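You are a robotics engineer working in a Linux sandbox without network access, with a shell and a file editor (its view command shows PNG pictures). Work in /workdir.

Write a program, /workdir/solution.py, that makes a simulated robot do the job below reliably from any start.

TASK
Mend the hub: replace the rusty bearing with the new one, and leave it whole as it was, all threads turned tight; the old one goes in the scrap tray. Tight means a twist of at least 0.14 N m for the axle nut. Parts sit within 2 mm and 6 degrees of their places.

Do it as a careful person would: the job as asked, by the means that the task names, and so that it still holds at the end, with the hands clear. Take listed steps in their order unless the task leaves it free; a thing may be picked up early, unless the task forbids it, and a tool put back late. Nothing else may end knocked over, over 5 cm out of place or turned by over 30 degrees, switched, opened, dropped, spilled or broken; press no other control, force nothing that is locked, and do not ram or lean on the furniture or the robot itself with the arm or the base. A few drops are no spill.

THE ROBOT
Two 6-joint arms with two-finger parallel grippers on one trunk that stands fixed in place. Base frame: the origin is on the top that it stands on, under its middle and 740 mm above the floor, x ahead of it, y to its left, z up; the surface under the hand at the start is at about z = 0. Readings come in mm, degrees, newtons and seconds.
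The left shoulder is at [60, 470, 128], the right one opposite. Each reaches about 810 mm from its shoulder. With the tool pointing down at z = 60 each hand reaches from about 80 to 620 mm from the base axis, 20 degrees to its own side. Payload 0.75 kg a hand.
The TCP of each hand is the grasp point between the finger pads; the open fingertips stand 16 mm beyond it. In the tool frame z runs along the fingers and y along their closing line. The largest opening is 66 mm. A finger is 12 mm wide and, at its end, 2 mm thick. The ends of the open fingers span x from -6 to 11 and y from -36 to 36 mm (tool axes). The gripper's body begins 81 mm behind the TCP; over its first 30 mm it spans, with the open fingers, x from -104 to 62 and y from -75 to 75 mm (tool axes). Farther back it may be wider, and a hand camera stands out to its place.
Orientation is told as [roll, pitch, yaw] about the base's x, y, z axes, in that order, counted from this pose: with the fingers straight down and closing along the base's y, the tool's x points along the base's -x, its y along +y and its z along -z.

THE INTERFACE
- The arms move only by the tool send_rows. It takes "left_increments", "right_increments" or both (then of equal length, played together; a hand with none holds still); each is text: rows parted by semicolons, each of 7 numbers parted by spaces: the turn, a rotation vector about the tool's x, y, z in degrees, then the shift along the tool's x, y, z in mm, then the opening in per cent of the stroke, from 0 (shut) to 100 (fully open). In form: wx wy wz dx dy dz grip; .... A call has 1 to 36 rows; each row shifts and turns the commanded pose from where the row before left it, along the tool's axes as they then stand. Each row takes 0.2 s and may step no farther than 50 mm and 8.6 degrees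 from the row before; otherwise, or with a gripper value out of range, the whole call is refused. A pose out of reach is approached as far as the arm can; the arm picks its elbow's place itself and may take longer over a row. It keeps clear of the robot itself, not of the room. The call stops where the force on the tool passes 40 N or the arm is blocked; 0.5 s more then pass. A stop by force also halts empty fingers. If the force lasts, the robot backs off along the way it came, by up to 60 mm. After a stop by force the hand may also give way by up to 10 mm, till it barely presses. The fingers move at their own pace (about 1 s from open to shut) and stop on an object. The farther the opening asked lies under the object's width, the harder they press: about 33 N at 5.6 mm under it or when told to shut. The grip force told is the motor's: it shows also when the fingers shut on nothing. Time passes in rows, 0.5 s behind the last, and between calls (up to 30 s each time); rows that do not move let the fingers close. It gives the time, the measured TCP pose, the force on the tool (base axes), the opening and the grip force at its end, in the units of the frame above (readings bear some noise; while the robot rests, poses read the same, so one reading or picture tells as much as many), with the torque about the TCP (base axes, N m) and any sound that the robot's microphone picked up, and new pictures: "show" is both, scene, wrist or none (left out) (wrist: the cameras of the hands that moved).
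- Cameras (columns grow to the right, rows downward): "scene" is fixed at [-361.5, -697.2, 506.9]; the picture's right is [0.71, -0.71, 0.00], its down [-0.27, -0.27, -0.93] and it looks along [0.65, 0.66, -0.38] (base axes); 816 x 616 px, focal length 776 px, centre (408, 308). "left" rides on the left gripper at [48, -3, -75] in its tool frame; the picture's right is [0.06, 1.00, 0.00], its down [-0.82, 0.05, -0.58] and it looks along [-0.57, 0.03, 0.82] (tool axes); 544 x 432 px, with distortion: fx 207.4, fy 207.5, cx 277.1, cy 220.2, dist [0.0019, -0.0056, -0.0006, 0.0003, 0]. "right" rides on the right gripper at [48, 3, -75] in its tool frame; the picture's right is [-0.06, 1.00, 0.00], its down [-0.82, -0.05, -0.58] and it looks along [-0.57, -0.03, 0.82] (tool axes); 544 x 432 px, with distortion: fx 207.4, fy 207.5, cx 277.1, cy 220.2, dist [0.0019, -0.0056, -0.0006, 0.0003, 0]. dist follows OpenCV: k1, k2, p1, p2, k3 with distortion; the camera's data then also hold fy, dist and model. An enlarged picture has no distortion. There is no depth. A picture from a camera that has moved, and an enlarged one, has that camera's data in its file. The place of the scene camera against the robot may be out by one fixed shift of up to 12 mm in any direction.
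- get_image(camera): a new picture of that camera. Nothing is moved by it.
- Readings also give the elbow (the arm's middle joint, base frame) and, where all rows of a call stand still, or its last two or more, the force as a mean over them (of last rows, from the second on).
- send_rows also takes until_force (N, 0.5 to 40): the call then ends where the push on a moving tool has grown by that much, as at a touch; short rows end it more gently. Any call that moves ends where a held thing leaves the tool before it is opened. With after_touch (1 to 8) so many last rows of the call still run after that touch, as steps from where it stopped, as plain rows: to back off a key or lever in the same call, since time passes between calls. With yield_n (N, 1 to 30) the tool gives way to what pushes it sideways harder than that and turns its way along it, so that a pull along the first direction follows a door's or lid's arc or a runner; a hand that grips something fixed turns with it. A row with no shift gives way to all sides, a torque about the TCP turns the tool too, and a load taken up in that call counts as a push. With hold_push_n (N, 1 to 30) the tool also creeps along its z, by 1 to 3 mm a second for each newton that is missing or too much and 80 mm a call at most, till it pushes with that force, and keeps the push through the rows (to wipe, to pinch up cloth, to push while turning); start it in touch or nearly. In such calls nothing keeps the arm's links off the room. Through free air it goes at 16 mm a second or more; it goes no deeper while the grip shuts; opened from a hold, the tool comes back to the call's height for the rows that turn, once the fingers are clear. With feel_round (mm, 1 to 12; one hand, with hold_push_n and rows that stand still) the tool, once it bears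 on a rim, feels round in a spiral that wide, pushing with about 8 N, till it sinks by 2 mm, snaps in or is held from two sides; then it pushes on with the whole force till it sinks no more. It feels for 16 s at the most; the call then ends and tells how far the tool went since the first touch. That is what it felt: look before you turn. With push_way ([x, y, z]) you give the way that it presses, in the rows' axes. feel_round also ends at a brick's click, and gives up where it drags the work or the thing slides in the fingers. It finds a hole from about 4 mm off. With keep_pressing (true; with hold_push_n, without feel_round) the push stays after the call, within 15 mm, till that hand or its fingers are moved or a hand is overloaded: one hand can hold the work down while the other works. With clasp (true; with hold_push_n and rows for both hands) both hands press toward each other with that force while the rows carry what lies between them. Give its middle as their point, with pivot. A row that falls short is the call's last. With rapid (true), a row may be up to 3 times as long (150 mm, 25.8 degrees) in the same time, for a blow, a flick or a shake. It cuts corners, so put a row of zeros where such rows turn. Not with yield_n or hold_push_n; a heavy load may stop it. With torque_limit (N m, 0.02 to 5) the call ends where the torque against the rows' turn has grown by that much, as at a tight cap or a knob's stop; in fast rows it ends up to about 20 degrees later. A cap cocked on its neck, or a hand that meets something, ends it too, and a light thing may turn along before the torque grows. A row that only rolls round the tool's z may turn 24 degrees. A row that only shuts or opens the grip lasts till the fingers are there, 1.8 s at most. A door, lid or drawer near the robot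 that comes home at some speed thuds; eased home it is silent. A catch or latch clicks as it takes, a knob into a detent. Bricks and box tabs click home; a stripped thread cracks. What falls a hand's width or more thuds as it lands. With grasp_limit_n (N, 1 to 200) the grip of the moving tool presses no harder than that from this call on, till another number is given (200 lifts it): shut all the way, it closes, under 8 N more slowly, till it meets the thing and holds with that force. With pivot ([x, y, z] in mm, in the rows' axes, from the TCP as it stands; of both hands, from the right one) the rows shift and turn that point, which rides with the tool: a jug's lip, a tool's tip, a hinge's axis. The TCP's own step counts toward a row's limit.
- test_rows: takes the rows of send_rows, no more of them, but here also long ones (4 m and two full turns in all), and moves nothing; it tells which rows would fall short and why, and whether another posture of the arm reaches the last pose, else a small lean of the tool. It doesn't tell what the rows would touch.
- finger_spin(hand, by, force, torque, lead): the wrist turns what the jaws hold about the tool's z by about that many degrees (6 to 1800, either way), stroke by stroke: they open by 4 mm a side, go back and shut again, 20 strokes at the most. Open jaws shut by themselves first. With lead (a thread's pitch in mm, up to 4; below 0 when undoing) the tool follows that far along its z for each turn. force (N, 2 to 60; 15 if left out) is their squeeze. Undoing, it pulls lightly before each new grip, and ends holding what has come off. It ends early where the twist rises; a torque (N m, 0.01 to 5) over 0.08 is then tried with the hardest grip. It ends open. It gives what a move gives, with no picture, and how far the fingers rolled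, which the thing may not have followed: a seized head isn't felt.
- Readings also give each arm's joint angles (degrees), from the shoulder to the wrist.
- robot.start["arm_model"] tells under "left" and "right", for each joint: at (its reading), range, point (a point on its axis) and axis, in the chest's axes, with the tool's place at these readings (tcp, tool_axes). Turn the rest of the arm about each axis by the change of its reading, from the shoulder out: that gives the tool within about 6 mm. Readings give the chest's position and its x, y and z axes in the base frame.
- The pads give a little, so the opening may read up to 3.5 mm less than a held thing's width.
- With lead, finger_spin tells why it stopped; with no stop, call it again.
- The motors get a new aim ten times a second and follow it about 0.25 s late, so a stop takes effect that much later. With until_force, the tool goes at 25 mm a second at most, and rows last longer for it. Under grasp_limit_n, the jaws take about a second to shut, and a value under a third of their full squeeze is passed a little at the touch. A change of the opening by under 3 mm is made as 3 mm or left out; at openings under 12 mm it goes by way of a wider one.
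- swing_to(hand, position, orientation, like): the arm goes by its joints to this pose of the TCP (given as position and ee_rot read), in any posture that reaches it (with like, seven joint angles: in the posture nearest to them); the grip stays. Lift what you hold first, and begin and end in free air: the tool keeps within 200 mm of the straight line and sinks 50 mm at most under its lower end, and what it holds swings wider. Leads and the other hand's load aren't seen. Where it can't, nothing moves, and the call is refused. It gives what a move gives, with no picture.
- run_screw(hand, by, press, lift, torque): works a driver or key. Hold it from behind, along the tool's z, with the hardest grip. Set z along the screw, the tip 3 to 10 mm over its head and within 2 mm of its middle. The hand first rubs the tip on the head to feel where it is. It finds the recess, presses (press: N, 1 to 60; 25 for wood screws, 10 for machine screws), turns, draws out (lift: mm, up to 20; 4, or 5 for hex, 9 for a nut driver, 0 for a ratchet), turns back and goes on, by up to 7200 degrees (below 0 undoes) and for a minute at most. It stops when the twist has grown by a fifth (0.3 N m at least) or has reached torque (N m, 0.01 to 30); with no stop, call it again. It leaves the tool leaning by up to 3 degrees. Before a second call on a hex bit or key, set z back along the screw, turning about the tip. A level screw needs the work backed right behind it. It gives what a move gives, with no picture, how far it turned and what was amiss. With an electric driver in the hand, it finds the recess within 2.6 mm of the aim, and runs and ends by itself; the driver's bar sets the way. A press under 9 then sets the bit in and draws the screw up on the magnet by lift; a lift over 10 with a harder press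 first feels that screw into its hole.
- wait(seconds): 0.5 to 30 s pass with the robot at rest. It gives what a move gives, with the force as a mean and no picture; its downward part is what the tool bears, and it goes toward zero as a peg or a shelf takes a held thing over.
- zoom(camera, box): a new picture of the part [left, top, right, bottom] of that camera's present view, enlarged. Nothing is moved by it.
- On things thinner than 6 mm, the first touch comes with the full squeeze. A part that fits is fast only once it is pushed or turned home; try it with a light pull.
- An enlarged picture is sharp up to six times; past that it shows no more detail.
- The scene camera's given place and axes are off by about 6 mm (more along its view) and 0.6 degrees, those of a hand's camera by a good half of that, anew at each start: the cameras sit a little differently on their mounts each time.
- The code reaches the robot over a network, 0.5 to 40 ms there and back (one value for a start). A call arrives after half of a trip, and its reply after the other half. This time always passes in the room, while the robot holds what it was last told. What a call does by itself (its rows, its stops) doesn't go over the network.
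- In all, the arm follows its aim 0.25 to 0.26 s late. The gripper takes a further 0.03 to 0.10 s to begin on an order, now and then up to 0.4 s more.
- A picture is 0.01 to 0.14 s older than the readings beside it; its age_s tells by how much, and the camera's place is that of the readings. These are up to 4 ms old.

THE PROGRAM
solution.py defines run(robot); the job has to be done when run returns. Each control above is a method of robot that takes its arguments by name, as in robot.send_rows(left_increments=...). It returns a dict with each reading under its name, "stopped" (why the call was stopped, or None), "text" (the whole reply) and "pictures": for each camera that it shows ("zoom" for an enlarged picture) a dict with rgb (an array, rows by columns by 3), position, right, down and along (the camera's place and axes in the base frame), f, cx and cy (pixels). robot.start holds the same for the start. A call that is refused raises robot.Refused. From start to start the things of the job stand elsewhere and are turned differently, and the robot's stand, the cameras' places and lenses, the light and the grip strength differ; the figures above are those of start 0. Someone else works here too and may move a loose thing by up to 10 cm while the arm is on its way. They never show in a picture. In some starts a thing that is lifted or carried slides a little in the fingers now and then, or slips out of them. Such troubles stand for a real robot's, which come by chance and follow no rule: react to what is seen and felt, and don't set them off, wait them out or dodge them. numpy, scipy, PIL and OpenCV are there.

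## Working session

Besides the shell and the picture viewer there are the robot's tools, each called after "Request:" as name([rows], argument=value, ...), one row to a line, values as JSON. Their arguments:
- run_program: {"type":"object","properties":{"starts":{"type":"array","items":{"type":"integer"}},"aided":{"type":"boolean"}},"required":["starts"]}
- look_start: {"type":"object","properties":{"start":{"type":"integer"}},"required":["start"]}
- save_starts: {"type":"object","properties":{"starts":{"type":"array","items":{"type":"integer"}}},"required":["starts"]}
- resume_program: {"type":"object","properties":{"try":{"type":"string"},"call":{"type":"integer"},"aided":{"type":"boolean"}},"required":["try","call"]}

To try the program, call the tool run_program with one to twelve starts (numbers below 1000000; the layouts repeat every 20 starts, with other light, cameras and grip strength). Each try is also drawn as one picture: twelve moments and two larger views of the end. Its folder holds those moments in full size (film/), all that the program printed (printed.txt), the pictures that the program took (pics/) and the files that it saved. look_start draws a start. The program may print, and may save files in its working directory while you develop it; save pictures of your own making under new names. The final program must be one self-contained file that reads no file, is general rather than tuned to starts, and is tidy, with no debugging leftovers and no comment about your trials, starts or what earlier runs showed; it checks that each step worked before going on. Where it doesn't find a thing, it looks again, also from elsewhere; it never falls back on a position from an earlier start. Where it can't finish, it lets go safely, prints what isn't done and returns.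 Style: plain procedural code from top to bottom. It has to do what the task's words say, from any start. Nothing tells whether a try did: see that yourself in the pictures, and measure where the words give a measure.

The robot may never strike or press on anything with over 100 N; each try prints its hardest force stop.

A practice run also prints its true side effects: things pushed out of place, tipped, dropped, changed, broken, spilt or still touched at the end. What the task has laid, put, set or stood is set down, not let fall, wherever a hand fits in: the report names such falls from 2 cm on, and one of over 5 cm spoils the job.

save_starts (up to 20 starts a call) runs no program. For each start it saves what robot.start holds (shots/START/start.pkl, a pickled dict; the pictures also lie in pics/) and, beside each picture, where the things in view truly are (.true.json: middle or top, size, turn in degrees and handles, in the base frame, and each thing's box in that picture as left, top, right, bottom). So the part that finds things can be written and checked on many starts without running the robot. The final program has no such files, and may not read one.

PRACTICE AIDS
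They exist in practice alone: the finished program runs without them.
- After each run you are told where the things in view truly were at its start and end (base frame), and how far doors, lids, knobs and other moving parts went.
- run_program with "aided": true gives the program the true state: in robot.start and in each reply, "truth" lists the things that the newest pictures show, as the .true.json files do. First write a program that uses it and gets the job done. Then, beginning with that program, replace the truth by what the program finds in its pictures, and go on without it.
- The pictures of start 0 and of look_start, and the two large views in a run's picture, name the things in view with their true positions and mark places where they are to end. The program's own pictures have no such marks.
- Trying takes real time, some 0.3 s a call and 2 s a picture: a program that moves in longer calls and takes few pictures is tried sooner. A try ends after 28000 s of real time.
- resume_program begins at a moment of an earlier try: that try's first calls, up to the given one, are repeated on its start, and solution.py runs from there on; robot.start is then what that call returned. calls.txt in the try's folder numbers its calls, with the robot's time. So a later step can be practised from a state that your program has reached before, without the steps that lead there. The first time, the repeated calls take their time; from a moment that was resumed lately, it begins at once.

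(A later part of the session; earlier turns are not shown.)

```bash
cd /workdir/dev; cat arm.py survey.py
```

```text
from geo import *
from shapes import *

# ---------------------------------------------------------------- the right arm

DOWN = np.diag([-1.0, 1.0, -1.0])
JOINTS = [0, 1, 3, 4, 5, 6]
FRICTION = np.array([0.30, 0.50, 0.50, 0.17, 0.16, 0.20])  # degrees by which each joint trails its command
OUT_OF_REACH = "out of reach"
rig = SimpleNamespace()


def read_pose(reply, hand):
    turn = Rotation.from_euler("xyz", reply[hand + "_ee_rot"], degrees=True).as_matrix()
    return frame(reply[hand + "_position"], turn @ DOWN)


def upright(position, yaw):
    """The tool pointing straight down."""
    return frame(position, frame(turn=(0, 0, yaw))[:3, :3] @ DOWN)


def leaning(tool, angle):
    """The tool swung about the line between its fingertips; above 0 the camera's side goes down."""
    return tool @ frame((0, 0, 14), (0, -angle, 0)) @ frame((0, 0, -14))


def heading(position):
    """The yaw at which the wrist is not rolled when the tool stands at this position."""
    return azimuth(position[:2] - rig.shoulder[:2])


def yaw_of(tool):
    return heading(tool[:3, 3]) + wrap(azimuth(tool[:3, 1]) - 90 - heading(tool[:3, 3]))


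def chain(joints):
    """The tool's pose at these joint angles, and how it changes with each of them."""
    pose, axes, points = frame(rig.chest), [], []
    for axis, point, angle in zip(rig.axes, rig.points, joints - rig.rest):
        axes.append(pose[:3, :3] @ axis)
        points.append(carry(pose, point))
        turn = cv2.Rodrigues(axis * np.radians(angle))[0]
        pose = pose @ frame(point - turn @ point, turn)
    pose = pose @ rig.rest_tool
    return pose, np.hstack([np.radians(np.cross(axes, pose[:3, 3] - points)), axes]).T


def joints_for(goal, joints):
    for _ in range(30):
        pose, gains = chain(joints)
        change = np.linalg.lstsq(gains, step_between(pose, goal), rcond=1e-4)[0]
        joints = joints + change / max(1, np.abs(change).max() / 20)
        if np.abs(change).max() < 0.05:
            break
    return joints


def note(reply):
    """Take in a reading; rig.tool is where the tool truly is."""
    rig.reply, rig.gap = reply, reply["right_finger_gap"]
    rig.joints = joints_for(read_pose(reply, "right"), np.array(reply["right_joint angles"])[JOINTS])
    rig.tool = chain(rig.joints + rig.zero)[0]


def connect(robot):
    model, picture = robot.start["arm_model"]["right"], robot.start["pictures"]["right"]
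    rig.robot, rig.chest = robot, np.array(robot.start["chest position"])
    rig.axes, rig.points = unit(np.array(model["axis"])[JOINTS]), np.array(model["point"])[JOINTS]
    rig.rest, rig.limits = np.array(model["at"])[JOINTS], np.array(model["range"])[JOINTS].T
    rig.rest_tool = frame(model["tcp"], Rotation.from_matrix(np.transpose(model["tool_axes"])).as_matrix())
    rig.shoulder = rig.chest + rig.points[1]
    rig.command = read_pose(robot.start, "right")
    rig.lens, rig.mount = picture, inverse(rig.command) @ camera_pose(picture)
    rig.zero, rig.grip, rig.load, rig.heard = np.zeros(6), 100, 0.0, ""
    rig.lead = np.outer([-1, 1], FRICTION)
    note(robot.start)


def rows_through(poses, grip):
    rows = []
    for a, b in zip(poses, poses[1:]):
        step = step_between(np.eye(4), inverse(a) @ b)
        rows.append(" ".join(f"{value:.3f}" for value in (*step[3:], *step[:3], grip)))
    return "; ".join(rows)


def line(start, goal, pace, turn_pace=6.0):
    """Poses in even steps along the straight way to the goal."""
    step = step_between(start, goal)
    count = int(np.ceil(max(np.linalg.norm(step[:3]) / pace, np.linalg.norm(step[3:]) / turn_pace, 0.1)))
    return [nudged(start, step * (k + 1) / count) for k in range(count)]


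def play(commands, **options):
    """Send commanded poses; returns why the arm stopped, if it did, and raises if a held part is lost."""
    for k in range(0, len(commands), 36):
        batch = [rig.command] + commands[k:k + 36]
        note(rig.robot.send_rows(right_increments=rows_through(batch, rig.grip), **options))
        stopped, rig.command = rig.reply["stopped"], batch[-1]
        if stopped:
            rig.command = read_pose(rig.reply, "right")
            rig.lead += np.clip(rig.lead.mean(0), -2, 2) - rig.lead.mean(0)
        elif OUT_OF_REACH in rig.reply["text"]:
            stopped, rig.command = OUT_OF_REACH, chain(rig.joints + rig.lead.mean(0))[0]
        rig.heard += rig.reply["text"].partition("heard:")[2].partition("\n")[0]
        if rig.load and (abs(rig.gap - rig.load) > 6 or "left the tool" in (stopped or "")):
            rig.load = 0.0
            raise RuntimeError("it slipped out of the fingers")
        if stopped:
            return stopped
    return None


def follow(poses, twist=0.0, onward=False, ease=False):
    """Lead the tool through true poses, each joint commanded ahead by what sag and friction take.

    The way begins where the tool is or, if onward, where it was last meant to be. With a twist
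    the wrist then rocks by so many degrees, which keeps a close fit from binding. With ease the
    lead for friction is then taken back, so that the joints do not creep on.
    """
    commands = [rig.command]
    rig.aim = rig.aim if onward else rig.joints
    for pose in poses:
        aim = joints_for(pose, rig.aim + rig.zero) - rig.zero
        rig.way, rig.aim = np.sign(aim - rig.aim) * (np.abs(aim - rig.aim) > (0.02 if onward else 0.07)), aim
        ahead = rig.lead.mean(0) + rig.way * (rig.lead[1] - rig.lead[0]) / 2
        commands += line(commands[-1], chain(aim + ahead)[0], 48, 8.4)
    commands += [commands[-1] @ frame(turn=(0, 0, twist * side)) for side in (1, 0, -1, 0) if twist]
    commands += [commands[-1]] * 2 + [chain(rig.aim + rig.lead.mean(0))[0]] if ease else []
    return play(commands[1:])


def learn_lead(gain, other_way):
    """Correct the lead of the joints that moved by a share of how far they stayed behind."""
    change = gain * np.clip(rig.aim - rig.joints, -1.5, 1.5) * (rig.way != 0)
    rig.lead += change * np.where([rig.way < 0, rig.way > 0], 1, other_way)
    half = np.clip((rig.lead[1] - rig.lead[0]) / 2, 0.4 * FRICTION, 1.6 * FRICTION)
    rig.lead = rig.lead.mean(0) + np.outer([-1, 1], half)


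def off_by(goal):
    """How far the fingertips are from where the goal has them: a degree counts as a millimetre."""
    tip = frame((0, 0, 16))
    return np.abs(step_between(rig.tool @ tip, goal @ tip)).max()


def in_reach(goal):
    """Whether the arm can come down to this pose clear of its body, with the joints off their limits."""
    straight = heading(goal[:3, 3])
    joints = joints_for(goal, np.array([straight, 0, 60, 0, 80, straight - yaw_of(goal)]))
    free = (joints > rig.limits[0] + 8) & (joints < rig.limits[1] - 8)
    if np.abs(step_between(chain(joints)[0], goal)).max() > 1 or not free.all() or joints[4] < 20:
        return False
    way = [rig.command, upright(goal[:3, 3] + 100 * UP, straight)]
    way += [chain(joints_for(raised(goal, height), joints) - rig.zero)[0] for height in (60, -6)]
    return "3" not in rig.robot.test_rows(right_increments=rows_through(way, rig.grip))["text"].partition("(")[0]


def reach_lean(place):
    """How far the tool has to lean to get down to a place that is very far from the shoulder or very near it."""
    distance = apart(place, rig.shoulder)
    return np.clip((distance - 545) / 3.5, 0, 25) - np.clip((175 - distance) / 2.5, 0, 15)


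def unwind(goal):
    """Roll the wrist to the goal's yaw beforehand where the short way round could pass its limit."""
    angle = yaw_of(rig.tool) - heading(rig.tool[:3, 3]) - yaw_of(goal) + heading(goal[:3, 3])
    if abs(angle) > 100:
        roll(angle)


def move(goal, within=2.0, pace=25.0):
    """Go straight to a pose through free air and creep up on it."""
    unwind(goal)
    far = off_by(goal) > 15
    for attempt in range(12):
        stopped = follow(line(rig.tool, goal, pace), ease=within < 1)
        if off_by(goal) > {None: 25, OUT_OF_REACH: 4 * within}.get(stopped, 0):
            raise RuntimeError(f"the arm did not get through ({stopped or 'it fell short'})")
        if stopped or rig.reply["right_contact_force"][2] > 18:
            break
        learn_lead(*((0.9, 1.0) if attempt == 0 and far else (0.6, 0.2)))
        if off_by(goal) < within * (1 + attempt / 8):
            break
    return attempt


def creep(goal, give=3.0, stride=2.5, free=0.0, twist=0.0):
    """Go to a pose in short steps; ends early, with False, once something holds the tool back by give mm.

    While it is held back by less than free mm the way counts as free and the joints' lead is corrected.
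    """
    way, rig.aim = unit(goal[:3, 3] - rig.tool[:3, 3]), rig.joints
    for pose in line(rig.tool, goal, stride, 2.0):
        stopped = follow([pose], twist, onward=True)
        lag, push = (pose[:3, 3] - rig.tool[:3, 3]) @ way, -way @ rig.reply["right_contact_force"]
        if stopped or lag > give + 4 * (push < 7.5):
            return False
        if lag < free:
            learn_lead(0.4, 0.5)
    return True


def relax():
    """Take the push off the tool where it stands."""
    follow([rig.tool])


def set_grip(opening):
    """Open the fingers to so many mm, or shut them (0) with the full squeeze."""
    rig.grip, rig.load = float(np.clip(opening / 0.66, 0, 100)), 0.0
    play([rig.command])


def roll(degrees, advance=0.0, pace=20.0, **options):
    """Turn the wrist alone (above 0 tightens) while the tool goes ahead by advance mm."""
    count = int(np.ceil(max(abs(degrees) / pace, 0.1)))
    step, commands = frame((0, 0, advance / count), (0, 0, degrees / count)), [rig.command]
    for _ in range(count):
        commands.append(commands[-1] @ step)
    return play(commands[1:], **options)


def look(at=None, size=0.0):
    """A picture from the hand, enlarged round a place so that it spans size mm."""
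    camera = rig.tool @ rig.mount
    if at is None:
        picture = rig.robot.get_image(camera="right")["pictures"]["right"]
    else:
        limit = np.array(rig.lens["rgb"].shape[1::-1])
        half = np.clip(0.5 * size * rig.lens["f"] / np.linalg.norm(at - camera[:3, 3]), 45, 215) * limit / limit[1]
        middle = np.clip(project(dict(rig.lens, pose=camera), at), half, limit - half)
        box = [int(value) for value in (*(middle - half), *(middle + half))]
        picture = rig.robot.zoom(camera="right", box=box)["pictures"]["zoom"]
    return make_view(picture, camera, carry(rig.tool, finger_faces(rig.gap)))


def measure_mount():
    """Find the camera's true place on the gripper from the outline of the open fingers; tells whether that worked."""
    view = dict(look(carry(rig.tool, (0, 0, 10)), 95), blinds=np.zeros((0, 4, 3)))
    shape, found = {"faces": view["blinds"], "edges": finger_edges(66)}, []
    for depth in range(-16, 17, 4):
        guess = frame(depth * view["pose"][:3, 2]) @ rig.tool
        for _, pose in best_shifts(view, shape, guess, 10, count=2):
            found.append(fit(view, shape, pose, [4, 4, 4, 0.3, 0.3, 0.3], reach=4))
    pose, share, _ = max(found, key=lambda entry: entry[1])
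    if share > 0.8:
        rig.mount = inverse(pose) @ view["pose"]
    return share > 0.8
from arm import *

# ---------------------------------------------------------------- finding the work

CLEAR = 155.0  # height of the TCP at which the empty hand passes over everything
# Where the hub is looked at from: farther out from the shoulder, to the left of that line, and how high.
VIEWPOINTS = [(-100, 100, 200), (-150, 0, 170), (-120, -110, 200), (0, -120, 200), (130, 0, 240), (0, 0, 190),
              (0, 0, 155)]
work = SimpleNamespace()


def colour_mask(rgb, colour):
    red, green, blue = np.moveaxis(cv2.blur(rgb, (3, 3)).astype(float) + 5, -1, 0)
    if colour == "blue":
        return (blue > 1.5 * red) & (blue > 1.1 * green) & (blue > 50)
    return (red > 1.9 * green) & (red > 1.9 * blue) & (red > 50) & (green < 1.25 * blue)


def blobs(view, colour, height, least, most):
    """Places of the patches of a colour that are least to most mm across, the largest first."""
    _, _, stats, middles = cv2.connectedComponentsWithStats(colour_mask(view["rgb"], colour).astype(np.uint8))
    found = []
    for area, middle in sorted(zip(stats[1:, 4], middles[1:].tolist()), reverse=True)[:8]:
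        place = ground(view, middle, height)
        across = np.sqrt(area) * carry(inverse(view["pose"]), place)[2] / view["f"]
        if least < across < most and np.linalg.norm(place - rig.shoulder) < 750:
            found.append(place)
    return found


def sight_unit(guess, doubt):
    """Measure the capped hub from where the hand is; a good sighting is kept for calibrate()."""
    view, found = look(carry(guess, (0, 0, 70)), 170 + 2 * doubt), []
    for _, pose in best_shifts(view, CAPPED, guess, doubt, count=3):
        pose = fit(view, CAPPED, pose, [8, 8, 8, 3, 3, 1], reach=2 + doubt / 5)[0]
        found.append(fit(view, UNIT, best_turn(view, UNIT, pose, 15), [8, 8, 8, 3, 3, 4]))
    pose, share, _ = max(found, key=lambda entry: entry[1])
    if share > 0.45:
        work.sightings.append((rig.joints, inverse(view["pose"]) @ pose))
        calibrate()
    return share


def calibrate():
    """Find the joints' zero errors and the spindle's place that agree best with all sightings."""
    middle = frame((0, 0, 90))

    def misses(values):
        zero, stand = np.r_[0, values[:5]], frame((*values[5:7], 0), (0, 0, values[7]))
        errors = [step_between(stand @ middle, chain(joints + zero)[0] @ rig.mount @ seen @ middle)
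                  / [1, 1, 1.5, 0.6, 0.6, 1] * 150 / np.linalg.norm((seen @ middle)[:3, 3])
                  for joints, seen in work.sightings]
        return np.r_[np.ravel(errors), values[:5] / [2, 2, 5, 4, 5]]

    joints, seen = work.sightings[-1]
    pose = chain(joints + rig.zero)[0] @ rig.mount @ seen
    first = np.r_[rig.zero[1:], pose[:2, 3], azimuth(pose[:, 0])]
    values = least_squares(misses, first, loss="soft_l1", x_scale="jac").x
    rig.zero, work.stand = np.r_[0, values[:5]], frame((*values[5:7], 0), (0, 0, values[7]))
    note(rig.reply)
    return misses(values)


def travel(goal, within=2.0):
    """Bring the empty hand to a pose, passing above all the work."""
    if apart(rig.tool[:3, 3], goal[:3, 3]) > 12:
        for pose in (rig.tool, goal):
            if pose[2, 3] < CLEAR - 5:
                move(raised(pose, CLEAR - pose[2, 3]), within=6)
    move(goal, within)


def handy(position):
    """The nearest position at the same height that the upright tool reaches with ease."""
    outward = position[:2] - rig.shoulder[:2]
    distance = np.clip(np.linalg.norm(outward), 170, 585 - 0.42 * position[2])
    return np.r_[rig.shoulder[:2] + distance * unit(outward), position[2]]


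def hover(place, height):
    """Stand the tool over a place, or as near as is easy to reach, with the wrist not rolled."""
    position = handy(np.r_[place[:2], height])
    travel(upright(position, heading(position)), within=6)


def park_left_hand():
    """Draw the idle hand back to its own side, where it is out of the right hand's way."""
    pose = read_pose(rig.robot.start, "left")
    goal = frame((290, 450, pose[2, 3] + 20), pose[:3, :3])
    for _ in range(4):
        if pose[1, 3] > 350:
            return
        pose = read_pose(rig.robot.send_rows(left_increments=rows_through([pose] + line(pose, goal, 25), 100)), "left")
    raise RuntimeError("the left hand is in the way")


def find_unit():
    work.sightings = []
    for place in ((150, -290), (200, -170), (80, -230), (260, -320), (180, -50)):
        hover(place, 270)
        if not measure_mount():
            continue
        for cap in blobs(look(), "blue", 108, 35, 85):
            cap[2] = 0
            hover(cap - 30 * unit((cap - rig.shoulder) * [1, 1, 0]), 230)
            for seen in blobs(look(), "blue", 110, 35, 85)[:1]:
                if sight_unit(frame(seen * [1, 1, 0]), 20) > 0.45:
                    return
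    raise RuntimeError("the hub was not found")


CELL = 3.0
CELLS = np.dstack(np.meshgrid(np.arange(-90, 530, CELL), np.arange(-500, 260, CELL), 0.0, indexing="ij"))


def table_cells(view):
    """Which cells of the table a view shows, and which of them are bare wood."""
    eye, pixels = view["pose"][:3, 3], project(view, CELLS)
    seen = inside(view, pixels) & (np.linalg.norm((CELLS - eye)[..., :2], axis=2) < 1.3 * eye[2])
    seen[seen] = ~hidden(eye, CELLS[seen], view["blinds"])
    rgb = sample(cv2.blur(view["rgb"], (2, 2)), pixels)
    warmth = -np.diff(np.log(rgb + 4.0), axis=2)
    usual = np.percentile(warmth[seen], 60, axis=0) if seen.any() else np.zeros(2)
    warm = warmth > usual * np.where(rgb[..., :1] > 230, [0.0, 0.3], 0.42)
    brassy = ((warmth - usual) @ [-1, 1] > 0.15) & (rgb[..., 0] < 235)
    return seen, seen & (warm & (warmth < usual + 0.25)).all(2) & (rgb[..., 0] > 45) & ~brassy


def survey():
    """Look at the hub and the table round it from several sides: calibrates the arm and maps the free wood."""
    middle = work.stand[:3, 3]
    ahead = unit((middle - rig.shoulder) * [1, 1, 0])
    maps, trays = [], []
    for shift in (0, 30, -30):
        for forward, left, height in VIEWPOINTS:
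            position = handy(middle + (forward + shift) * ahead + (left + shift) * np.cross(UP, ahead) + height * UP)
            try:
                move(upright(position, azimuth(middle - position) if left else heading(position)), within=6)
            except RuntimeError as mishap:
                print(f"While looking round the hub: {mishap}")
                continue
            sight_unit(work.stand, 6)
            view = look()
            maps.append(table_cells(view))
            trays += blobs(view, "red", 14, 60, 170)[:1]
        if len(work.sightings) >= 4 and trays:
            work.seen, work.bare = np.any(maps, axis=0)
            work.tray, work.axis = np.median(trays, axis=0), work.stand[:2, 3]
            return
    raise RuntimeError("the hub or the scrap tray was not seen well enough")
```

```bash
cd /workdir/dev; cat parts.py
```

```text
from survey import *

# ---------------------------------------------------------------- where the parts are

# seat: height of the foot when fitted; bore: radius of a hole that a finger can pinch through; width: as the
# fingers read it; tips: height of the fingertips over the foot; tilts: those at which it rests on a level top.
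INNER = dict(shape=BEARING, seat=42, height=15, radius=22.5, bore=13, width=43.8, tips=-2, tilts=(0, 108, 180))
PARTS = {
    "dust cap": dict(shape=CAP, seat=81, height=38, radius=28.8, bore=0, width=54.4, tips=7, tilts=(0, 91, 180)),
    "axle nut": dict(shape=NUT, seat=98, height=13, radius=15.6, bore=8.5, width=26.4, tips=2.2, tilts=(0, 90, 180)),
    "washer": dict(shape=WASHER, seat=94, height=4, radius=19, bore=8.5, width=36.8, tips=1.2, tilts=(0,)),
    "outer bearing": dict(shape=SMALL, seat=79, height=15, radius=19, bore=10, width=36.8, tips=10, tilts=(0, 72, 180)),
    "hub": dict(shape=HUB, seat=47, height=40, radius=66, bore=0, width=56.6, tips=21, tilts=(0,)),
    "rusty bearing": INNER,
    "new bearing": INNER,
}
FLANGE_TOP = 63.7
SPINDLE_TOP = 109.0
PROPPED = range(15, 180, 19)  # tilts at which a part that leans on something is sought
LOOKOUTS = [(-20, -170), (110, -110), (-130, -70), (0, 0), (90, 60), (-50, 110), (-130, -210), (120, -250), (0, 200)]


def centre(name, pose):
    return carry(pose, (0, 0, PARTS[name]["height"] / 2))


def lowest(name, pose):
    return carry(pose, PARTS[name]["shape"]["faces"])[..., 2].min()


def on_spindle(name):
    return name in work.poses and apart(work.poses[name][:3, 3], work.axis) < 9


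def in_tray(place):
    return apart(place, work.tray) < 60


def obstacles(name):
    """Everything known but this part, as upright cylinders (x, y, radius, top)."""
    found = [(0, 0, 50, 80), (0, 0, 30, 400), (*rig.shoulder[:2], 105, 20), (*rig.shoulder[:2], 70, 250)]
    found += [(work.tray[0], work.tray[1] + y, 58, 28) for y in (-25, 25)]
    things = [(work.stand, [(0, 0, 12, 109), (0, 0, 27, 42), (0, -20, 51, 10), (0, 20, 51, 10)]
               + [(x, y, 16, 16) for x in (-37, 37) for y in (-57, 57)])]
    for other, pose in work.poses.items():
        if other == "hub" != name:
            things.append((pose, [(0, 0, 66, 16.7), (0, 0, 28.5, 40)] + [(x, y, 5, 40) for x, y in STUD_PLACES]))
        elif other != name:
            things.append((pose, [(0, 0, PARTS[other]["radius"], PARTS[other]["height"])]))
    for pose, cylinders in things:
        found += [(*carry(pose, (x, y, 0))[:2], radius, pose[2, 3] + top) for x, y, radius, top in cylinders]
    return np.array(found)


def covers(name, place):
    """The things near a place that may hide a part, as (shape, pose) pairs."""
    things = [(PARTS[other]["shape"], pose) for other, pose in work.poses.items() if other != name]
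    return [(shape, pose) for shape, pose in things + [(STAND, work.stand)] if apart(pose[:3, 3], place) < 130]


def redness(view, pose):
    rgb = sample(view["rgb"], project(view, carry(pose, BEARING["faces"].mean(1)))[None])[0] + 4.0
    return np.median(np.log(rgb[:, 0] / rgb[:, 1]))


def locate(name, view, guesses, doubt, slack, others, plane=(0, 1)):
    """A part sought in a view within doubt mm of the guesses.

    Returns its pose, the share of its edges that are confirmed, and a merit that grows with their number.
    """
    shape, found = PARTS[name]["shape"], []
    shifted = [entry for guess in guesses for entry in best_shifts(view, shape, guess, doubt, others, 2, plane)]
    for _, pose in sorted(shifted, key=lambda entry: -entry[0])[:2 + len(guesses) // 2]:
        if name == "hub":
            pose = best_turn(view, shape, fit(view, shape, pose, np.r_[slack[:5], 0.1], others)[0], 45, others)
        if name == "axle nut":
            pose = best_turn(view, shape, pose, 30, others)
        pose, share, count = fit(view, shape, pose, slack, others, reach=1.5 + doubt / 20)
        found.append((pose, share, (share - 0.45) * np.sqrt(count)))
    return max(found, key=lambda entry: entry[2])


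def measure(name, doubt=6.0, rise=0.4):
    """Look at a resting part from where the hand is and note its pose; tells whether it was there."""
    guess = work.poses[name]
    view = look(centre(name, guess), 2 * (PARTS[name]["radius"] + doubt) + 20)
    slack = [3, 3, rise, 2 * rise, 2 * rise, 3]
    pose, share, _ = locate(name, view, [guess], doubt, slack, covers(name, guess[:3, 3]))
    if share > 0.45:
        work.poses[name] = pose
    if share > 0.7 and on_spindle(name) and name in ("axle nut", "washer", "outer bearing"):
        work.axis = (work.axis + pose[:2, 3]) / 2
    return share > 0.45


def measure_held(name):
    """Look at how the part lies in the fingers, where it can slide along the pads and swing between them."""
    view = look(centre(name, rig.tool @ work.held), 2 * PARTS[name]["radius"] + 40)
    view = dict(view, pose=rig.mount, blinds=finger_faces(rig.gap))
    pose, share, _ = locate(name, view, [work.held], 3, [2, 1, 1.5, 2, 3, 3], (), (0, 2))
    if share < 0.7:
        guesses = [nudged(work.held, np.array([0, 0, 0, 0, swing, 0])) for swing in (0, -10, 10, -20, 20)]
        slid, more, _ = locate(name, view, guesses, 12, [3, 1, 3, 2, 6, 3], (), (0, 2))
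        pose, share = (slid, more) if more > share + 0.05 else (pose, share)
    if share < 0.4:
        raise RuntimeError("it is not seen in the fingers")
    work.held = pose


def closed(mask, size):
    return cv2.morphologyEx(np.pad(mask, size).astype(np.uint8), cv2.MORPH_CLOSE, np.ones((size, size)))[size:-size, size:-size] > 0


def patches(mask):
    count, labels = cv2.connectedComponents(mask.astype(np.uint8))
    return [labels == label for label in range(1, count) if (labels == label).sum() * CELL ** 2 > 120]


def depth_in(mask):
    return CELL * cv2.distanceTransform(np.pad(mask, 1).astype(np.uint8), cv2.DIST_L2, 5)[1:-1, 1:-1]


def map_large_things():
    """Note the cells of any large thing beside the work, and the unseen ones next to it, and fence them in."""
    known = obstacles(None)
    taken = work.seen & (depth_in(work.bare) < 4) & (apart(CELLS[:, :, None], known) > known[:, 2] + 12).all(2)
    taken = cv2.morphologyEx(taken.astype(np.uint8), cv2.MORPH_OPEN, np.ones((5, 5)))
    work.large = np.zeros_like(work.bare)
    for patch in patches(taken):
        work.large |= patch & (depth_in(patch).max() > 30)
    beside = cv2.dilate(work.large.astype(np.uint8), np.ones((31, 91))) > 0
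    fence = CELLS[np.abs(depth_in(work.large | (beside & ~work.seen)) - 9) < CELL / 2][::3]
    work.tall = np.column_stack([fence[:, :2], np.zeros(len(fence)), np.full(len(fence), 400)])


def in_sight(view, name, level):
    """The cells of a plane at this level that no known thing covers or hides from a view."""
    eye, things = view["pose"][:3, 3], obstacles(name)
    toward, free = (eye - CELLS)[..., :2] / (eye[2] - level), np.ones(CELLS.shape[:2], bool)
    for x, y, radius, top in things[things[:, 3] > level + 3]:
        offset = [x, y] - CELLS[..., :2]
        height = np.clip((offset * toward).sum(2) / np.maximum((toward ** 2).sum(2), 1e-9), 0, top - level)
        free &= np.linalg.norm(offset - height[..., None] * toward, axis=2) > radius + 4
    return free


def strange_cells(view, name):
    """The cells of the table that a view shows past all known things, and those of them that are not bare wood."""
    seen, bare = table_cells(view)
    seen &= in_sight(view, name, 0)
    return seen, seen & ~bare


def strangers(view, name):
    """Places on the table where the view shows something small that is not accounted for."""
    seen, strange = strange_cells(view, name)
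    table, found = closed(work.bare, 19), []
    for patch in patches(closed(strange, 3) | work.large):
        middle, border = CELLS[patch].mean(0), (cv2.dilate(patch.astype(np.uint8), np.ones((7, 7))) > 0) & ~patch
        compact = apart(CELLS[patch], middle).max() < PARTS[name]["radius"] + PARTS[name]["height"] + 8
        beside_trunk = middle[0] < 90 and middle[1] > -np.sqrt(max(90 ** 2 - middle[0] ** 2, 0))
        if compact and not beside_trunk and table[patch].mean() > 0.4 and (seen & ~strange)[border].mean() > 0.35:
            found.append(ground(view, project(view, middle), PARTS[name]["height"] / 2) * [1, 1, 0])
    return found


def perched(view, name):
    """Places on top of the stand, that is on the hub's flange or else on the plate, where something stands out."""
    level, top = 10, (np.abs(carry(inverse(work.stand), CELLS))[..., :2] < (46, 66)).all(2)
    if on_spindle("hub"):
        level, top = FLANGE_TOP, apart(CELLS, work.axis) < 62
    cells = CELLS + level * UP
    pixels = project(view, cells)
    seen = top & inside(view, pixels) & in_sight(view, name, level)
    seen[seen] = ~hidden(view["pose"][:3, 3], cells[seen], view["blinds"])
    if seen.sum() < 50:
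        return []
    tone = sample(view["tone"], pixels)
    odd = seen & (np.abs(tone - np.median(tone[seen], axis=0)).max(2) > 40)
    middles = [project(view, cells[patch].mean(0)) for patch in patches(closed(odd, 3))]
    return [np.r_[ground(view, middle, level + PARTS[name]["height"] / 2)[:2], level] for middle in middles]


def standing(name, place, turn):
    """The pose in which a part that is turned so rests on a level place."""
    return frame(place - np.r_[centre(name, turn)[:2], lowest(name, turn)]) @ turn


def rests(name, place, tilt):
    """The poses in which a part that is tilted so can rest on a level place."""
    yaws = range(0, 360, 10 if tilt in PARTS[name]["tilts"] else 20)
    if tilt % 180 == 0:
        yaws = (0, 20, 40) if name == "axle nut" else (0,)
    return [standing(name, place, frame(turn=(0, 0, yaw)) @ frame(turn=(tilt, 0, 0))) for yaw in yaws]


def recognise(name, view, place, tilts, doubt):
    """Seek a part that rests near a place at one of these tilts; returns as locate() does."""
    found = []
    for tilt in tilts:
        slack = [4, 4, 1, 0.4, 0.4, 6] if tilt in PARTS[name]["tilts"] else [4, 4, 2, 6, 6, 6]
        pose, share, merit = locate(name, view, rests(name, place, tilt), doubt, slack, covers(name, place))
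        countersunk = name == "axle nut" and tilt > 135  # this face shows nearly all the edges of the other too
        found.append((pose, share, merit * (1.3 if countersunk else 1)))
    return max(found, key=lambda entry: entry[2])


def identify(name, place, doubt=25):
    """Look at something from two sides and note which loose part it is; True if it is the one sought."""
    part, things = PARTS[name], np.vstack([obstacles(name), work.tall])
    hover(place, CLEAR)
    view = look(place + 10 * UP, 2 * (part["radius"] + doubt) + 40)
    loose = [other for other, pose in work.poses.items() if not (on_spindle(other) or in_tray(pose[:3, 3]))]
    found = [(name, *recognise(name, view, place, part["tilts"], doubt), 1.0)]
    found += [(other, *recognise(other, view, place, (0,), doubt), 1.0) for other in loose]
    if (apart(place, things) - things[:, 2]).min() < part["radius"] + 15:
        pose, share, merit = recognise(name, view, place, PROPPED[:4 if name in ("washer", "hub") else None], doubt)
        found.append((name, pose, share, 0.8 * merit - 0.3, 2.5))
    other, pose, _, merit, rise = max(found, key=lambda entry: entry[3])
    if merit < 0.8:
        return False
    tone = redness(view, pose)
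    if name == "rusty bearing" and PARTS[other] is INNER:
        other = name if in_tray(place) or tone > work.steel + 0.09 else "new bearing"
    before, work.poses = work.poses, {**work.poses, other: pose}
    roll(70)
    if not measure(other, 6, rise):
        work.poses = before
    elif other == "new bearing" and on_spindle("rusty bearing"):
        work.steel = tone
    return name in work.poses


def black_at(view, height):
    """Whether the ring next to the spindle at this height is black, judged against the hub's flange."""
    def shades(radius, level):
        ring = [carry(frame((*work.axis, level), (0, 0, yaw)), (radius, 0, 0)) for yaw in range(0, 360, 10)]
        return sample(view["rgb"], project(view, ring)[None])[0].mean(1)

    return np.percentile(shades(13, height), 20) < 0.29 * np.median(shades(42, FLANGE_TOP))


def seek_on_spindle(name):
    """Look down on the spindle for a part.

    The outer bearing has nearly the outline of the black washer over it and of the black gap under it.
    """
    foot, part = np.r_[work.axis, 0], PARTS[name]
    hover(foot, CLEAR + 15)
    if on_spindle("hub"):
        measure("hub", 3)  # it may have been spun
    view = look(foot + 70 * UP, 170)
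    guesses = [frame(foot + height * UP, work.stand[:3, :3]) for height in np.arange(part["seat"], SPINDLE_TOP + 3, 3.2)]
    pose, share, merit = locate(name, view, guesses, 2, [1, 1, 1.5, 3, 3, 3], covers(name, foot))
    if name in ("washer", "outer bearing") and black_at(view, pose[2, 3] + part["height"]) != (name == "washer"):
        return False
    if share > 0.5 and merit > 0.8:
        work.poses[name] = pose
    return name in work.poses


def find(name, last):
    """Search for a part, first where it last was and then from all round the stand."""
    work.poses.pop(name, None)
    middle, tried = work.stand[:3, 3], []
    if name == "rusty bearing" and apart(last, work.tray) < 140 and identify(name, work.tray * [1, 1, 0] + 4 * UP, 50):
        return
    if apart(last, middle) < 130 and seek_on_spindle(name):
        return
    shift = carry(frame(turn=(0, 0, 137 * work.attempt)), (20, 0, 0))
    for place, height in [(last, 190)] + [(middle + shift + (x, y, 0), 230) for x, y in LOOKOUTS]:
        try:
            hover(place, height)
            view = look()
            places = strangers(view, name) + perched(view, name)
            for stranger in sorted(places, key=lambda stranger: apart(stranger, last))[:3]:
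                if all(np.linalg.norm(stranger - other) > 12 for other in tried):
                    tried.append(stranger)
                    if identify(name, stranger, max(25, 0.6 * PARTS[name]["radius"])):
                        return
        except RuntimeError as mishap:
            print(f"While looking for the {name}: {mishap}")
    raise RuntimeError("it cannot be found")
```

```bash
cd /workdir/dev; cat job.py
```

```text
from parts import *

# ---------------------------------------------------------------- handling the parts

# Sections of the gripper and wrist: height over the fingertips, x from, x to, width beyond the pads.
HULL = np.array([(0, -5, 11, 3), (80, -33, 25, 37), (85, -40, 62, 42), (97, -104, 62, 42), (130, -104, 62, 42),
                 (180, -50, 50, 17), (240, -50, 50, 17)])
SWING = (-32, 50)  # how far the tool can lean either way before its body comes near the table
PITCH = 1.5


@cache
def hull_points(opening):
    points = []
    for above in (0, 6, 13, 22, 35, 50, 65, 85, 97, 130, 180, 240):
        back, front, side = (np.interp(above, HULL[:, 0], column) for column in HULL.T[1:])
        side += opening / 2 if above < 80 else 33
        count = 13j if above in (85, 97) else 8j
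        points.append(np.mgrid[back:front:count, -side:side:count, 16 - above:17 - above].reshape(3, -1).T)
    return np.vstack(points)


def clearance(tool, opening, things):
    """The least room, in mm, round the open gripper at this pose."""
    points = carry(tool, hull_points(opening))[:, None]
    things = things[(things[:, 3] > points[..., 2].min() + 1) & (apart(tool[:3, 3], things) < things[:, 2] + 280)]
    return np.maximum(apart(points, things) - things[:, 2], points[..., 2] - things[:, 3]).min(initial=99)


def lying(pose):
    return 45 < tilt_of(pose) < 135


def pinch(name, yaw, side):
    """Where the fingertips pinch a ring, and from what opening: by its faces if it lies, else by its wall."""
    part, pose = PARTS[name], work.poses[name]
    axis = pose[:3, 2] * np.sign(pose[2, 2])
    way = UP if lying(pose) else side * upright((0, 0, 0), yaw)[:3, 1]
    way = unit(way - (way @ axis) * axis)
    if lying(pose):
        return centre(name, pose) + (part["radius"] - 11) * way, part["height"] + 20
    inner, outer = max(part["bore"] - 7, 2), part["radius"] + 5
    return centre(name, pose) + (inner + outer) / 2 * way + (part["height"] / 2 - 4) * axis, outer - inner


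def grip_pose(name, yaw, slant=0.0, side=0):
    """Where the tool grips a part: across its middle or, on one side, with a pinch.

    The middle of the fingertips goes on the part; on the nut the wrist's axis does.
    """
    part, pose = PARTS[name], work.poses[name]
    tips = part["tips"] + work.trim if on_spindle(name) else max(part["tips"], 0)
    place = carry(pose, (0, 0, tips + 2))
    if side:
        place = pinch(name, yaw, side)[0]
    elif tilt_of(pose) > 45:
        place = carry(pose, (0, 0, part["tips"] + 4))
        place[2] = max(place[2] - 3, lowest(name, pose) + 2)
    tool = leaning(upright(place + 14 * UP, yaw), slant or reach_lean(place) * np.cos(np.radians(yaw - heading(place))))
    return tool @ frame((-3 if side else 0 if name == "axle nut" else -1, 0, 0))


def grip_yaws(name, side=0):
    """The yaws at which the fingers can take a part, the least rolled first."""
    pose = work.poses[name]
    straight, first, period = heading(pose[:3, 3]), azimuth(pose[:, 0]), {"axle nut": 60, "hub": 90}.get(name, 15)
    if side:
        first, period = (azimuth(pose[:, 2]) + 90, 180) if lying(pose) else (first, 30)
    elif lying(pose):
        return [straight + np.clip(wrap(azimuth(pose[:, 2]) - straight), -162, 162)]
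    elif 10 < tilt_of(pose) < 170 and not on_spindle(name):
        first, period = azimuth(pose[:, 2]), 180
    rolls = wrap(first - straight, period) + period * np.arange(-10, 11)
    return [straight + angle for angle in sorted(rolls, key=abs) if abs(angle) < 160]


def possible_grips(name):
    """Grips of a loose part as (drawback, opening, yaw, slant, side).

    A part that is upside down is best gripped at a slant, from which it can be swung further.
    The hub's flange leaves only the way along its axis.
    """
    part, pose, grips = PARTS[name], work.poses[name], []
    slants = {0: 0, SWING[0]: 6, 25: 6}
    if tilt_of(pose) > 135 and name != "rusty bearing":
        slants = {SWING[0]: 0, 0: 4, 25: 6}
    for yaw in grip_yaws(name):
        if name == "hub":
            slants = {6 * round(np.degrees(np.arcsin(pose[:3, 2] @ upright((0, 0, 0), yaw)[:3, 0])) / 6): 0}
        for opening in (66, min(66, part["width"] + 13)):
            grips += [(drawback + (opening < 66), opening, yaw, slant, 0) for slant, drawback in slants.items()]
    for side in (1,) if lying(pose) and name != "hub" else (1, -1) if part["bore"] else ():
        grips += [(8 + abs(slant) / 15, pinch(name, yaw, side)[1], yaw, slant, side)
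                  for yaw in grip_yaws(name, side) for slant in slants]
    return grips


def choose_grip(name):
    """The opening, yaw, slant and side that are in reach, leave the gripper room and have not been tried here."""
    if on_spindle(name):
        return 66, grip_yaws(name)[0], 0, 0
    things, found = np.vstack([obstacles(name), work.tall]), []
    for drawback, opening, *grip in possible_grips(name):
        tool = grip_pose(name, *grip)
        room = clearance(tool, opening, things)
        repeats = sum((np.abs(step_between(tool, tried)) < [6, 6, 6, 12, 12, 25]).all() for tried in work.tried)
        if room > -1:
            found.append((round(min(room, 14)) - drawback - 7 * repeats, tool, (opening, *grip)))
    for _, tool, grip in sorted(found, key=lambda entry: -entry[0]):
        if in_reach(tool):
            work.tried.append(tool)
            return grip
    raise RuntimeError("the fingers cannot get at it")


def nearest_grip(name, yaw, slant, side):
    return grip_pose(name, min(grip_yaws(name, side), key=lambda other: abs(other - yaw)), slant, side)


def take_hold(name, side):
    """Shut the fingers and check by their opening that the part is between them."""
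    set_grip(0)
    miss = rig.gap - PARTS[name]["width"]
    if rig.gap < 2 if side else abs(miss) > (2.5 if tilt_of(work.poses[name]) < 10 else 6):
        work.trim += 0.7 * np.sign(miss)
        raise RuntimeError("the fingers did not get hold of it")
    work.held, rig.load = inverse(rig.tool) @ work.poses[name], rig.gap


def backed(tool, distance):
    return tool @ frame((0, 0, -distance))


def grab(name):
    """Bring the fingers round a part, looking at it on the way, and shut them; returns the grip's slant and side."""
    opening, *grip = choose_grip(name)
    foot, tool = lowest(name, work.poses[name]), grip_pose(name, *grip)
    top = max(2 * centre(name, work.poses[name])[2] - foot, SPINDLE_TOP * on_spindle(name))
    over = min((top + 12 - carry(tool, (0, 0, 16))[2]) / -tool[2, 2], 85)
    travel(backed(tool, over + 12))
    if not measure(name, 8):
        raise RuntimeError("it is not where it was")
    if opening < 66:
        set_grip(opening)
    move(backed(nearest_grip(name, *grip), over), within=1.5)
    if not creep(backed(nearest_grip(name, *grip), 4 + abs(grip[1]) / 8 + 5 * abs(grip[2])), stride=6, give=5, free=3):
        raise RuntimeError("something is in the way of the fingers")
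    measure(name, 3)
    goal = nearest_grip(name, *grip)
    if carry(goal, (0, 0, 14))[2] < foot + 4 and not on_spindle(name):
        move(raised(goal, 2.5 + abs(grip[1]) / 10 + 5 * abs(grip[2])), within=1)
        creep(raised(goal, -5), stride=1.5, give=2)
        relax()
    else:
        move(goal, within=0.5)
    take_hold(name, grip[2])
    return grip[1:]


def held_pose():
    return rig.tool @ work.held


def lift(name):
    """Raise the held part off the table, or draw it up the spindle until it is free."""
    if on_spindle(name):
        heavy = name in ("hub", "dust cap")
        for _ in range(3):
            goal = raised(rig.tool, SPINDLE_TOP + 8 - held_pose()[2, 3])
            if creep(goal, give=12 if heavy else 7.5, free=12 if name == "hub" else 2.5, twist=20 * ("bearing" in name)):
                break
            relax()
        else:
            raise RuntimeError("it is stuck on the spindle")
    else:
        outward = (held_pose() - work.stand)[:3, 3] * [1, 1, 0]
        overlap = PARTS["hub"]["radius"] + PARTS[name]["radius"] + 5 - np.linalg.norm(outward)
        if name != "hub" and on_spindle("hub") and held_pose()[2, 3] < 50 and overlap > 0:
            move(frame(overlap * unit(outward) + 10 * UP) @ rig.tool, within=4)  # out from under the flange
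        move(raised(rig.tool, 25), within=8)
    del work.poses[name]


def placing(name, place, tool):
    """The pose at which the tool, turned as it is here, has the held part resting on a place."""
    return standing(name, place, tool @ work.held) @ inverse(work.held)


def held_tilt():
    return tilt_of(upright((0, 0, 0), 0) @ work.held)


def holding_at(name, place, yaw):
    """The tool's pose that has the held part on a place, and level unless it is toppled."""
    tool = upright((0, 0, 0), yaw)
    lean = min(held_tilt(), 25) * (held_tilt() < 45)
    return placing(name, place, frame(turn=lean * unit(np.cross((tool @ work.held)[:3, 2], UP))) @ tool)


def haul(name, goal):
    """Carry the held part to above a pose of the tool, no higher than the things on the way ask."""
    things, under = obstacles(name), rig.tool[2, 3] - lowest(name, held_pose())
    things = things[things[:, 3] < 130]
    margin = things[:, 2] + np.maximum(PARTS[name]["radius"] + 30, 75 * (things[:, 3] > 45))

    def needed(pose):
        return under + max(28, np.max(things[:, 3] + 13 - 1.5 * np.maximum(apart(pose[:3, 3], things) - margin, 0)))

    if needed(rig.tool) > rig.tool[2, 3] + 6:
        move(raised(rig.tool, needed(rig.tool) - rig.tool[2, 3]), within=8)
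    unwind(goal)
    way, poses = line(rig.tool, goal, 22), [rig.tool]
    heights = np.array([needed(pose) for pose in [rig.tool] + way])
    heights = np.minimum(np.maximum.accumulate(heights), np.maximum.accumulate(heights[::-1])[::-1])
    for pose, height in zip(way, heights[1:]):
        poses += line(poses[-1], raised(pose, height - pose[2, 3]), 28)
    if follow(poses[1:]) not in (None, OUT_OF_REACH) or off_by(poses[-1]) > 25:
        raise RuntimeError("the hand met something on the way")


def free_spot(name):
    """The bare place nearest to the spindle at which a part can stand and be taken again."""
    radius, things = PARTS[name]["radius"], [*obstacles(name), *work.tall]
    if name != "hub" and on_spindle("hub") and not on_spindle("new bearing"):
        things.append(np.r_[free_spot("hub")[:2], 66, 40])
    room = depth_in(closed(work.bare, 3)) - max(radius + 12, 45)
    for thing in things:
        needed = max(radius + (35 if thing[3] < 45 else 20), 55 if thing[3] < 45 else 75 if thing[3] < 97 else 125)
        room = np.minimum(room, apart(CELLS, thing) - thing[2] - needed)
    stretch = np.maximum(np.abs(apart(CELLS, rig.shoulder) - 330) - 110, 0)
    return CELLS.reshape(-1, 3)[np.argmin(apart(CELLS, work.axis) - 20 * np.minimum(room, 0) + 2 * stretch)]


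def swinging_spot(name):
    """A bare place and a yaw at which the gripper has the most room to swing either way."""
    things, found = np.vstack([obstacles(name), work.tall]), []
    places = CELLS[::7, ::7][depth_in(closed(work.bare, 3))[::7, ::7] > 55]
    for spot in places[(apart(places[:, None], things) > things[:, 2] + 55).all(1)]:
        for yaw in heading(spot) + np.arange(-120, 121, 30):
            tools = [leaning(upright(spot + 30 * UP, yaw), lean) for lean in (0, *SWING)]
            room = min(clearance(tool, 66, things) for tool in tools)
            found.append((min(room, 40) - abs(yaw - heading(spot)) / 40, spot, yaw, tools))
    for room, spot, yaw, tools in sorted(found, key=lambda entry: -entry[0]):
        if room > 5 and all(in_reach(tool) for tool in tools):
            return spot, yaw
    raise RuntimeError("there is no room to stand it up")


def checked_spot(name):
    """A free spot that a fresh look shows to be still bare."""
    for _ in range(4):
        spot = free_spot(name)
        hover(spot, 190)
        strange = strange_cells(look(), None)[1] & (apart(CELLS, spot) < PARTS[name]["radius"] + 35)
        taken = patches(strange & work.bare)
        if not taken:
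            break
        work.bare &= ~np.any(taken, axis=0)
    return spot


def lay_down(name, goal):
    """Set the held part down by feel, with the tool at about this pose."""
    move(raised(goal, 9), within=2)
    if creep(raised(goal, -14), stride=2, give=5 if name == "hub" else 2.5):
        raise RuntimeError("it did not touch down")
    relax()
    work.poses[name] = held_pose()


def lay_aside(name, lean=None):
    """Lay the held part on the open table with the tool leaning so, and let it settle.

    With no lean given a toppled part is swung toward upright; from upside down that takes more than one go.
    """
    spot, yaw = swinging_spot(name)
    haul(name, placing(name, spot, leaning(upright((0, 0, 0), yaw), lean or 0)))
    if lean is None:
        measure_held(name)
        lean = SWING[1] if held_tilt() < 165 else 0
        if PARTS[name] is INNER and held_tilt() > 135:
            lean = min(lean, held_tilt() - INNER["tilts"][1] - 3)  # it stays on its side only if laid there gently
    goal = placing(name, spot, leaning(upright((0, 0, 0), yaw), lean))
    move(raised(goal, 25), within=6)
    lay_down(name, goal)
    set_grip(rig.gap + 8 if rig.gap < 20 else 66)
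    raise RuntimeError("it lay awkwardly and has to be gripped anew")


def park(name, spot):
    """Stand the held part on the table."""
    if held_tilt() > 45:
        return lay_aside(name)
    things = np.vstack([obstacles(name), work.tall])
    yaw = max(heading(spot) + np.array([0, 30, -30, 60, -60, 90, -90, 120, -120]),
              key=lambda yaw: min(clearance(holding_at(name, spot, yaw), 66, things), 26))
    haul(name, holding_at(name, spot, yaw))
    measure_held(name)
    lay_down(name, holding_at(name, spot, yaw))
    set_grip(66)
    pose = work.poses[name]
    place = np.r_[centre(name, pose)[:2], np.clip(lowest(name, pose), -1, 1)]
    work.poses[name] = frame(place, (0, 0, azimuth(pose[:, 0])))
    move(upright(rig.tool[:3, 3] + (PARTS[name]["height"] + 15) * UP, yaw_of(rig.tool)), within=4)
    if not measure(name, 10):
        raise RuntimeError("it does not stand where it was put")


def scrap(name):
    """Set the held part down in the tray, leaning the tool outward as far as the reach asks."""
    spot = (work.tray - 15 * unit(work.tray - rig.shoulder)) * [1, 1, 0] + 4 * UP
    tool = leaning(upright((0, 0, 0), heading(spot)), reach_lean(spot))
    haul(name, placing(name, spot, tool))
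    measure_held(name)
    lay_down(name, placing(name, spot, tool))
    set_grip(54)
    pose = work.poses[name]
    work.poses[name] = rests(name, np.r_[centre(name, pose)[:2], 4], 180 * (tilt_of(pose) > 90))[0]
    move(raised(rig.tool, 70), within=8)
    set_grip(66)
    seen = measure(name, 15, rise=1.5)
    sight_tray()
    if not (seen and in_tray(work.poses[name][:3, 3])):
        raise RuntimeError("it is not seen in the tray")


def regrip_nut(roll_to, height):
    """Let go of the nut, wind the wrist back to about this roll and grip the flats again at this height."""
    relax()
    work.poses["axle nut"] = frame(np.r_[work.axis, height - 16 - PARTS["axle nut"]["tips"]], held_pose()[:3, :3])
    set_grip(42)
    roll(60 * np.trunc((roll_to - rig.joints[5]) / 60), pace=24)
    move(upright(np.r_[work.axis, height], yaw_of(rig.tool)), within=0.7)
    set_grip(0)
    if abs(rig.gap - PARTS["axle nut"]["width"]) > 2.5:
        raise RuntimeError("the fingers did not get hold of its flats")
    work.held, rig.load = inverse(rig.tool) @ frame(work.poses["axle nut"][:3, 3], (0, 0, yaw_of(rig.tool))), rig.gap


def comes_free():
    """Try the held nut with a light pull."""
    free = creep(raised(rig.tool, 6), stride=2, give=3)
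    if not free:
        relax()
    return free


def unscrew():
    height = grip_pose("axle nut", 0)[2, 3]
    for _ in range(14):
        if held_pose()[2, 3] > SPINDLE_TOP - 4.5 and comes_free():
            return
        regrip_nut(160, min(height, SPINDLE_TOP + 17))
        angle = -160 - rig.joints[5]
        roll(angle, angle * PITCH / 360)
        height -= angle * PITCH / 360
    raise RuntimeError("it does not come off its thread")


def twist():
    return rig.reply["right_ft_torque"][2]


def screw_down():
    """Run the held nut down its thread, slowly near its seat, and tighten it."""
    foot, seat, drag = min(held_pose()[2, 3], SPINDLE_TOP - 2.5), PARTS["axle nut"]["seat"], [0.15]
    for stroke in range(60):
        if stroke == 0 or rig.joints[5] > 135:
            regrip_nut(-160, max(foot, seat) + 16 + PARTS["axle nut"]["tips"])
        start, pace = rig.joints[5], 12 if foot > seat + 2.2 else 1.5
        angle = min(155 - start, 35 * pace)
        stopped = roll(angle, angle * PITCH / 360, pace, torque_limit=0.2)
        foot -= (rig.joints[5] - start) * PITCH / 360
        if not stopped and twist() < np.median(drag) + 0.12:
            drag.append(twist())
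            continue
        for _ in range(14):
            if twist() > np.median(drag) + 0.3:
                return
            roll(0.4)
    raise RuntimeError("it does not get tight")


def lower_on(name):
    """Bring the held part over the spindle and lower it until it bears."""
    yaw = heading(work.axis)
    if name == "hub":
        turn = wrap(azimuth(work.stand[:, 0]) - azimuth((upright((0, 0, 0), yaw) @ work.held)[:, 0]))
        yaw += turn if abs(turn) < 140 else wrap(turn, 90)
    haul(name, holding_at(name, np.r_[work.axis, 0], yaw))
    measure_held(name)
    move(holding_at(name, np.r_[work.axis, SPINDLE_TOP + 3], yaw), within=0.5)
    seat = SPINDLE_TOP - 1.5 if name == "axle nut" else PARTS[name]["seat"]
    work.poses[name] = held_pose()
    rocking = {"axle nut": 0, "hub": 0, "dust cap": 6}.get(name, 20)
    creep(holding_at(name, np.r_[work.axis, seat - 14], yaw), give=6.5 if name == "hub" else 3.5, twist=rocking)
    work.poses[name] = held_pose()
    return lowest(name, held_pose()) - seat


def press_home():
    """Push the held cap down until it snaps onto the hub."""
    goal, rig.aim = rig.tool, rig.joints
    while "snap" not in rig.heard and rig.reply["right_contact_force"][2] < 36 and rig.tool[2, 3] - goal[2, 3] < 22:
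        goal = raised(goal, -1.5)
        if follow([goal], twist=4, onward=True):
            break
    if "snap" not in rig.heard:
        raise RuntimeError("it did not snap home")
    relax()
    if measure("hub", 3):  # the hub spins freely: turn it back to how it stood
        roll(wrap(azimuth(work.poses["hub"][:, 0]) - azimuth(work.stand[:, 0]), 90), pace=5)


def pick_up(name):
    """Get a part into the air, wherever it is."""
    slant, pinched = grab(name)
    if name == "axle nut" and on_spindle(name):
        unscrew()
    lift(name)
    if pinched:
        lay_aside(name, slant)


def sight_tray():
    hover(work.tray, 200)
    for place in blobs(look(), "red", 14, 85, 170)[:1]:
        work.tray = place


def take_off(name):
    """Take a part off the spindle and stand it on the table; the rusty bearing goes in the tray."""
    if name != "rusty bearing":
        spot = checked_spot(name)
        pick_up(name)
        park(name, spot)
    elif not in_tray(work.poses[name][:3, 3]):
        sight_tray()
        pick_up(name)
        scrap(name)


def seated(name):
    """Look down the spindle and tell whether a part sits in its place."""
    hover(work.axis, CLEAR + 15 * (name == "dust cap"))
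    seen = measure(name, 3, rise=1.5)
    return seen and abs(work.poses[name][2, 3] - PARTS[name]["seat"]) < 3.8 and tilt_of(work.poses[name]) < 5


def put_on(name):
    """Fit a part on the spindle and see that it sits in its place."""
    if name not in ("axle nut", "dust cap") and on_spindle(name) and seated(name):
        return
    if name == "axle nut" and on_spindle(name) and work.poses[name][2, 3] < SPINDLE_TOP - 4 and not work.crossed:
        grab(name)
    else:
        pick_up(name)
        measure_held(name)
        if held_tilt() > 6:
            park(name, free_spot(name))
            raise RuntimeError("it had to be gripped anew")
        rig.heard = ""
        if lower_on(name) > 9:
            lift(name)
            raise RuntimeError("it does not go down to its seat")
        if name == "axle nut":
            roll(160 - rig.joints[5], (160 - rig.joints[5]) * PITCH / 360, 12, torque_limit=0.25)
            if comes_free():
                lift(name)
                raise RuntimeError("its thread did not catch")
    if name == "axle nut":
        screw_down()
    if name == "dust cap":
        press_home()
    relax()
    work.poses[name] = frame(np.r_[work.axis, PARTS[name]["seat"]], (0, 0, azimuth(held_pose()[:, 0])))
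    set_grip(66)
    work.crossed = name == "axle nut"
    if not seated(name):
        raise RuntimeError("it does not sit in its place")


def get_clear(name):
    """After a mishap, put down what is still held and raise the open hand; returns where the part last was."""
    last = (held_pose() if name not in work.poses else work.poses[name])[:3, 3]
    if rig.load and name not in work.poses:
        try:
            park(name, free_spot(name))
        except RuntimeError:
            pass
        last = held_pose()[:3, 3]
    rig.load = 0.0
    relax()
    if 3 < rig.gap < 54:
        set_grip(rig.gap + 12)
    elif rig.gap > 3:
        set_grip(66)
    move(raised(rig.tool, max(CLEAR - rig.tool[2, 3], 0)), within=8)
    set_grip(66)
    return last


def see_through(step, name):
    """Carry out a step, finding the part anew and trying again after each mishap."""
    work.trim, work.crossed, work.tried = 0.0, False, []
    for work.attempt in range(14):
        try:
            if work.attempt:
                find(name, get_clear(name))
            return step(name)
        except (RuntimeError, rig.robot.Refused) as mishap:
            print(f"{name}: {mishap}")
    get_clear(name)
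    raise RuntimeError(f"the {name} would not go as it should")


def prepare(robot):
    connect(robot)
    park_left_hand()
    find_unit()
    survey()
    work.poses = {name: raised(work.stand, part["seat"]) for name, part in PARTS.items() if name != "new bearing"}
    work.held = frame()
    map_large_things()


def look_for(name):
    if name not in work.poses:
        find(name, work.stand[:3, 3] + (*LOOKOUTS[0], 0))


STEPS = ([(look_for, "new bearing")]
         + [(take_off, name) for name in ("dust cap", "axle nut", "washer", "outer bearing", "hub", "rusty bearing")]
         + [(put_on, name) for name in ("new bearing", "hub", "outer bearing", "washer", "axle nut", "dust cap")])


def run(robot):
    undone = list(STEPS)
    try:
        prepare(robot)
        while undone:
            see_through(*undone[0])
            undone.pop(0)
        move(raised(rig.tool, 60), within=8)
        print("The hub is mended.")
    except (RuntimeError, robot.Refused) as trouble:
        steps = ", ".join(f"{step.__name__.replace('_', ' ')} the {name}" for step, name in undone)
        print(f"Stopped: {trouble}. Not done: {steps or 'drawing the hand further back'}.")
```

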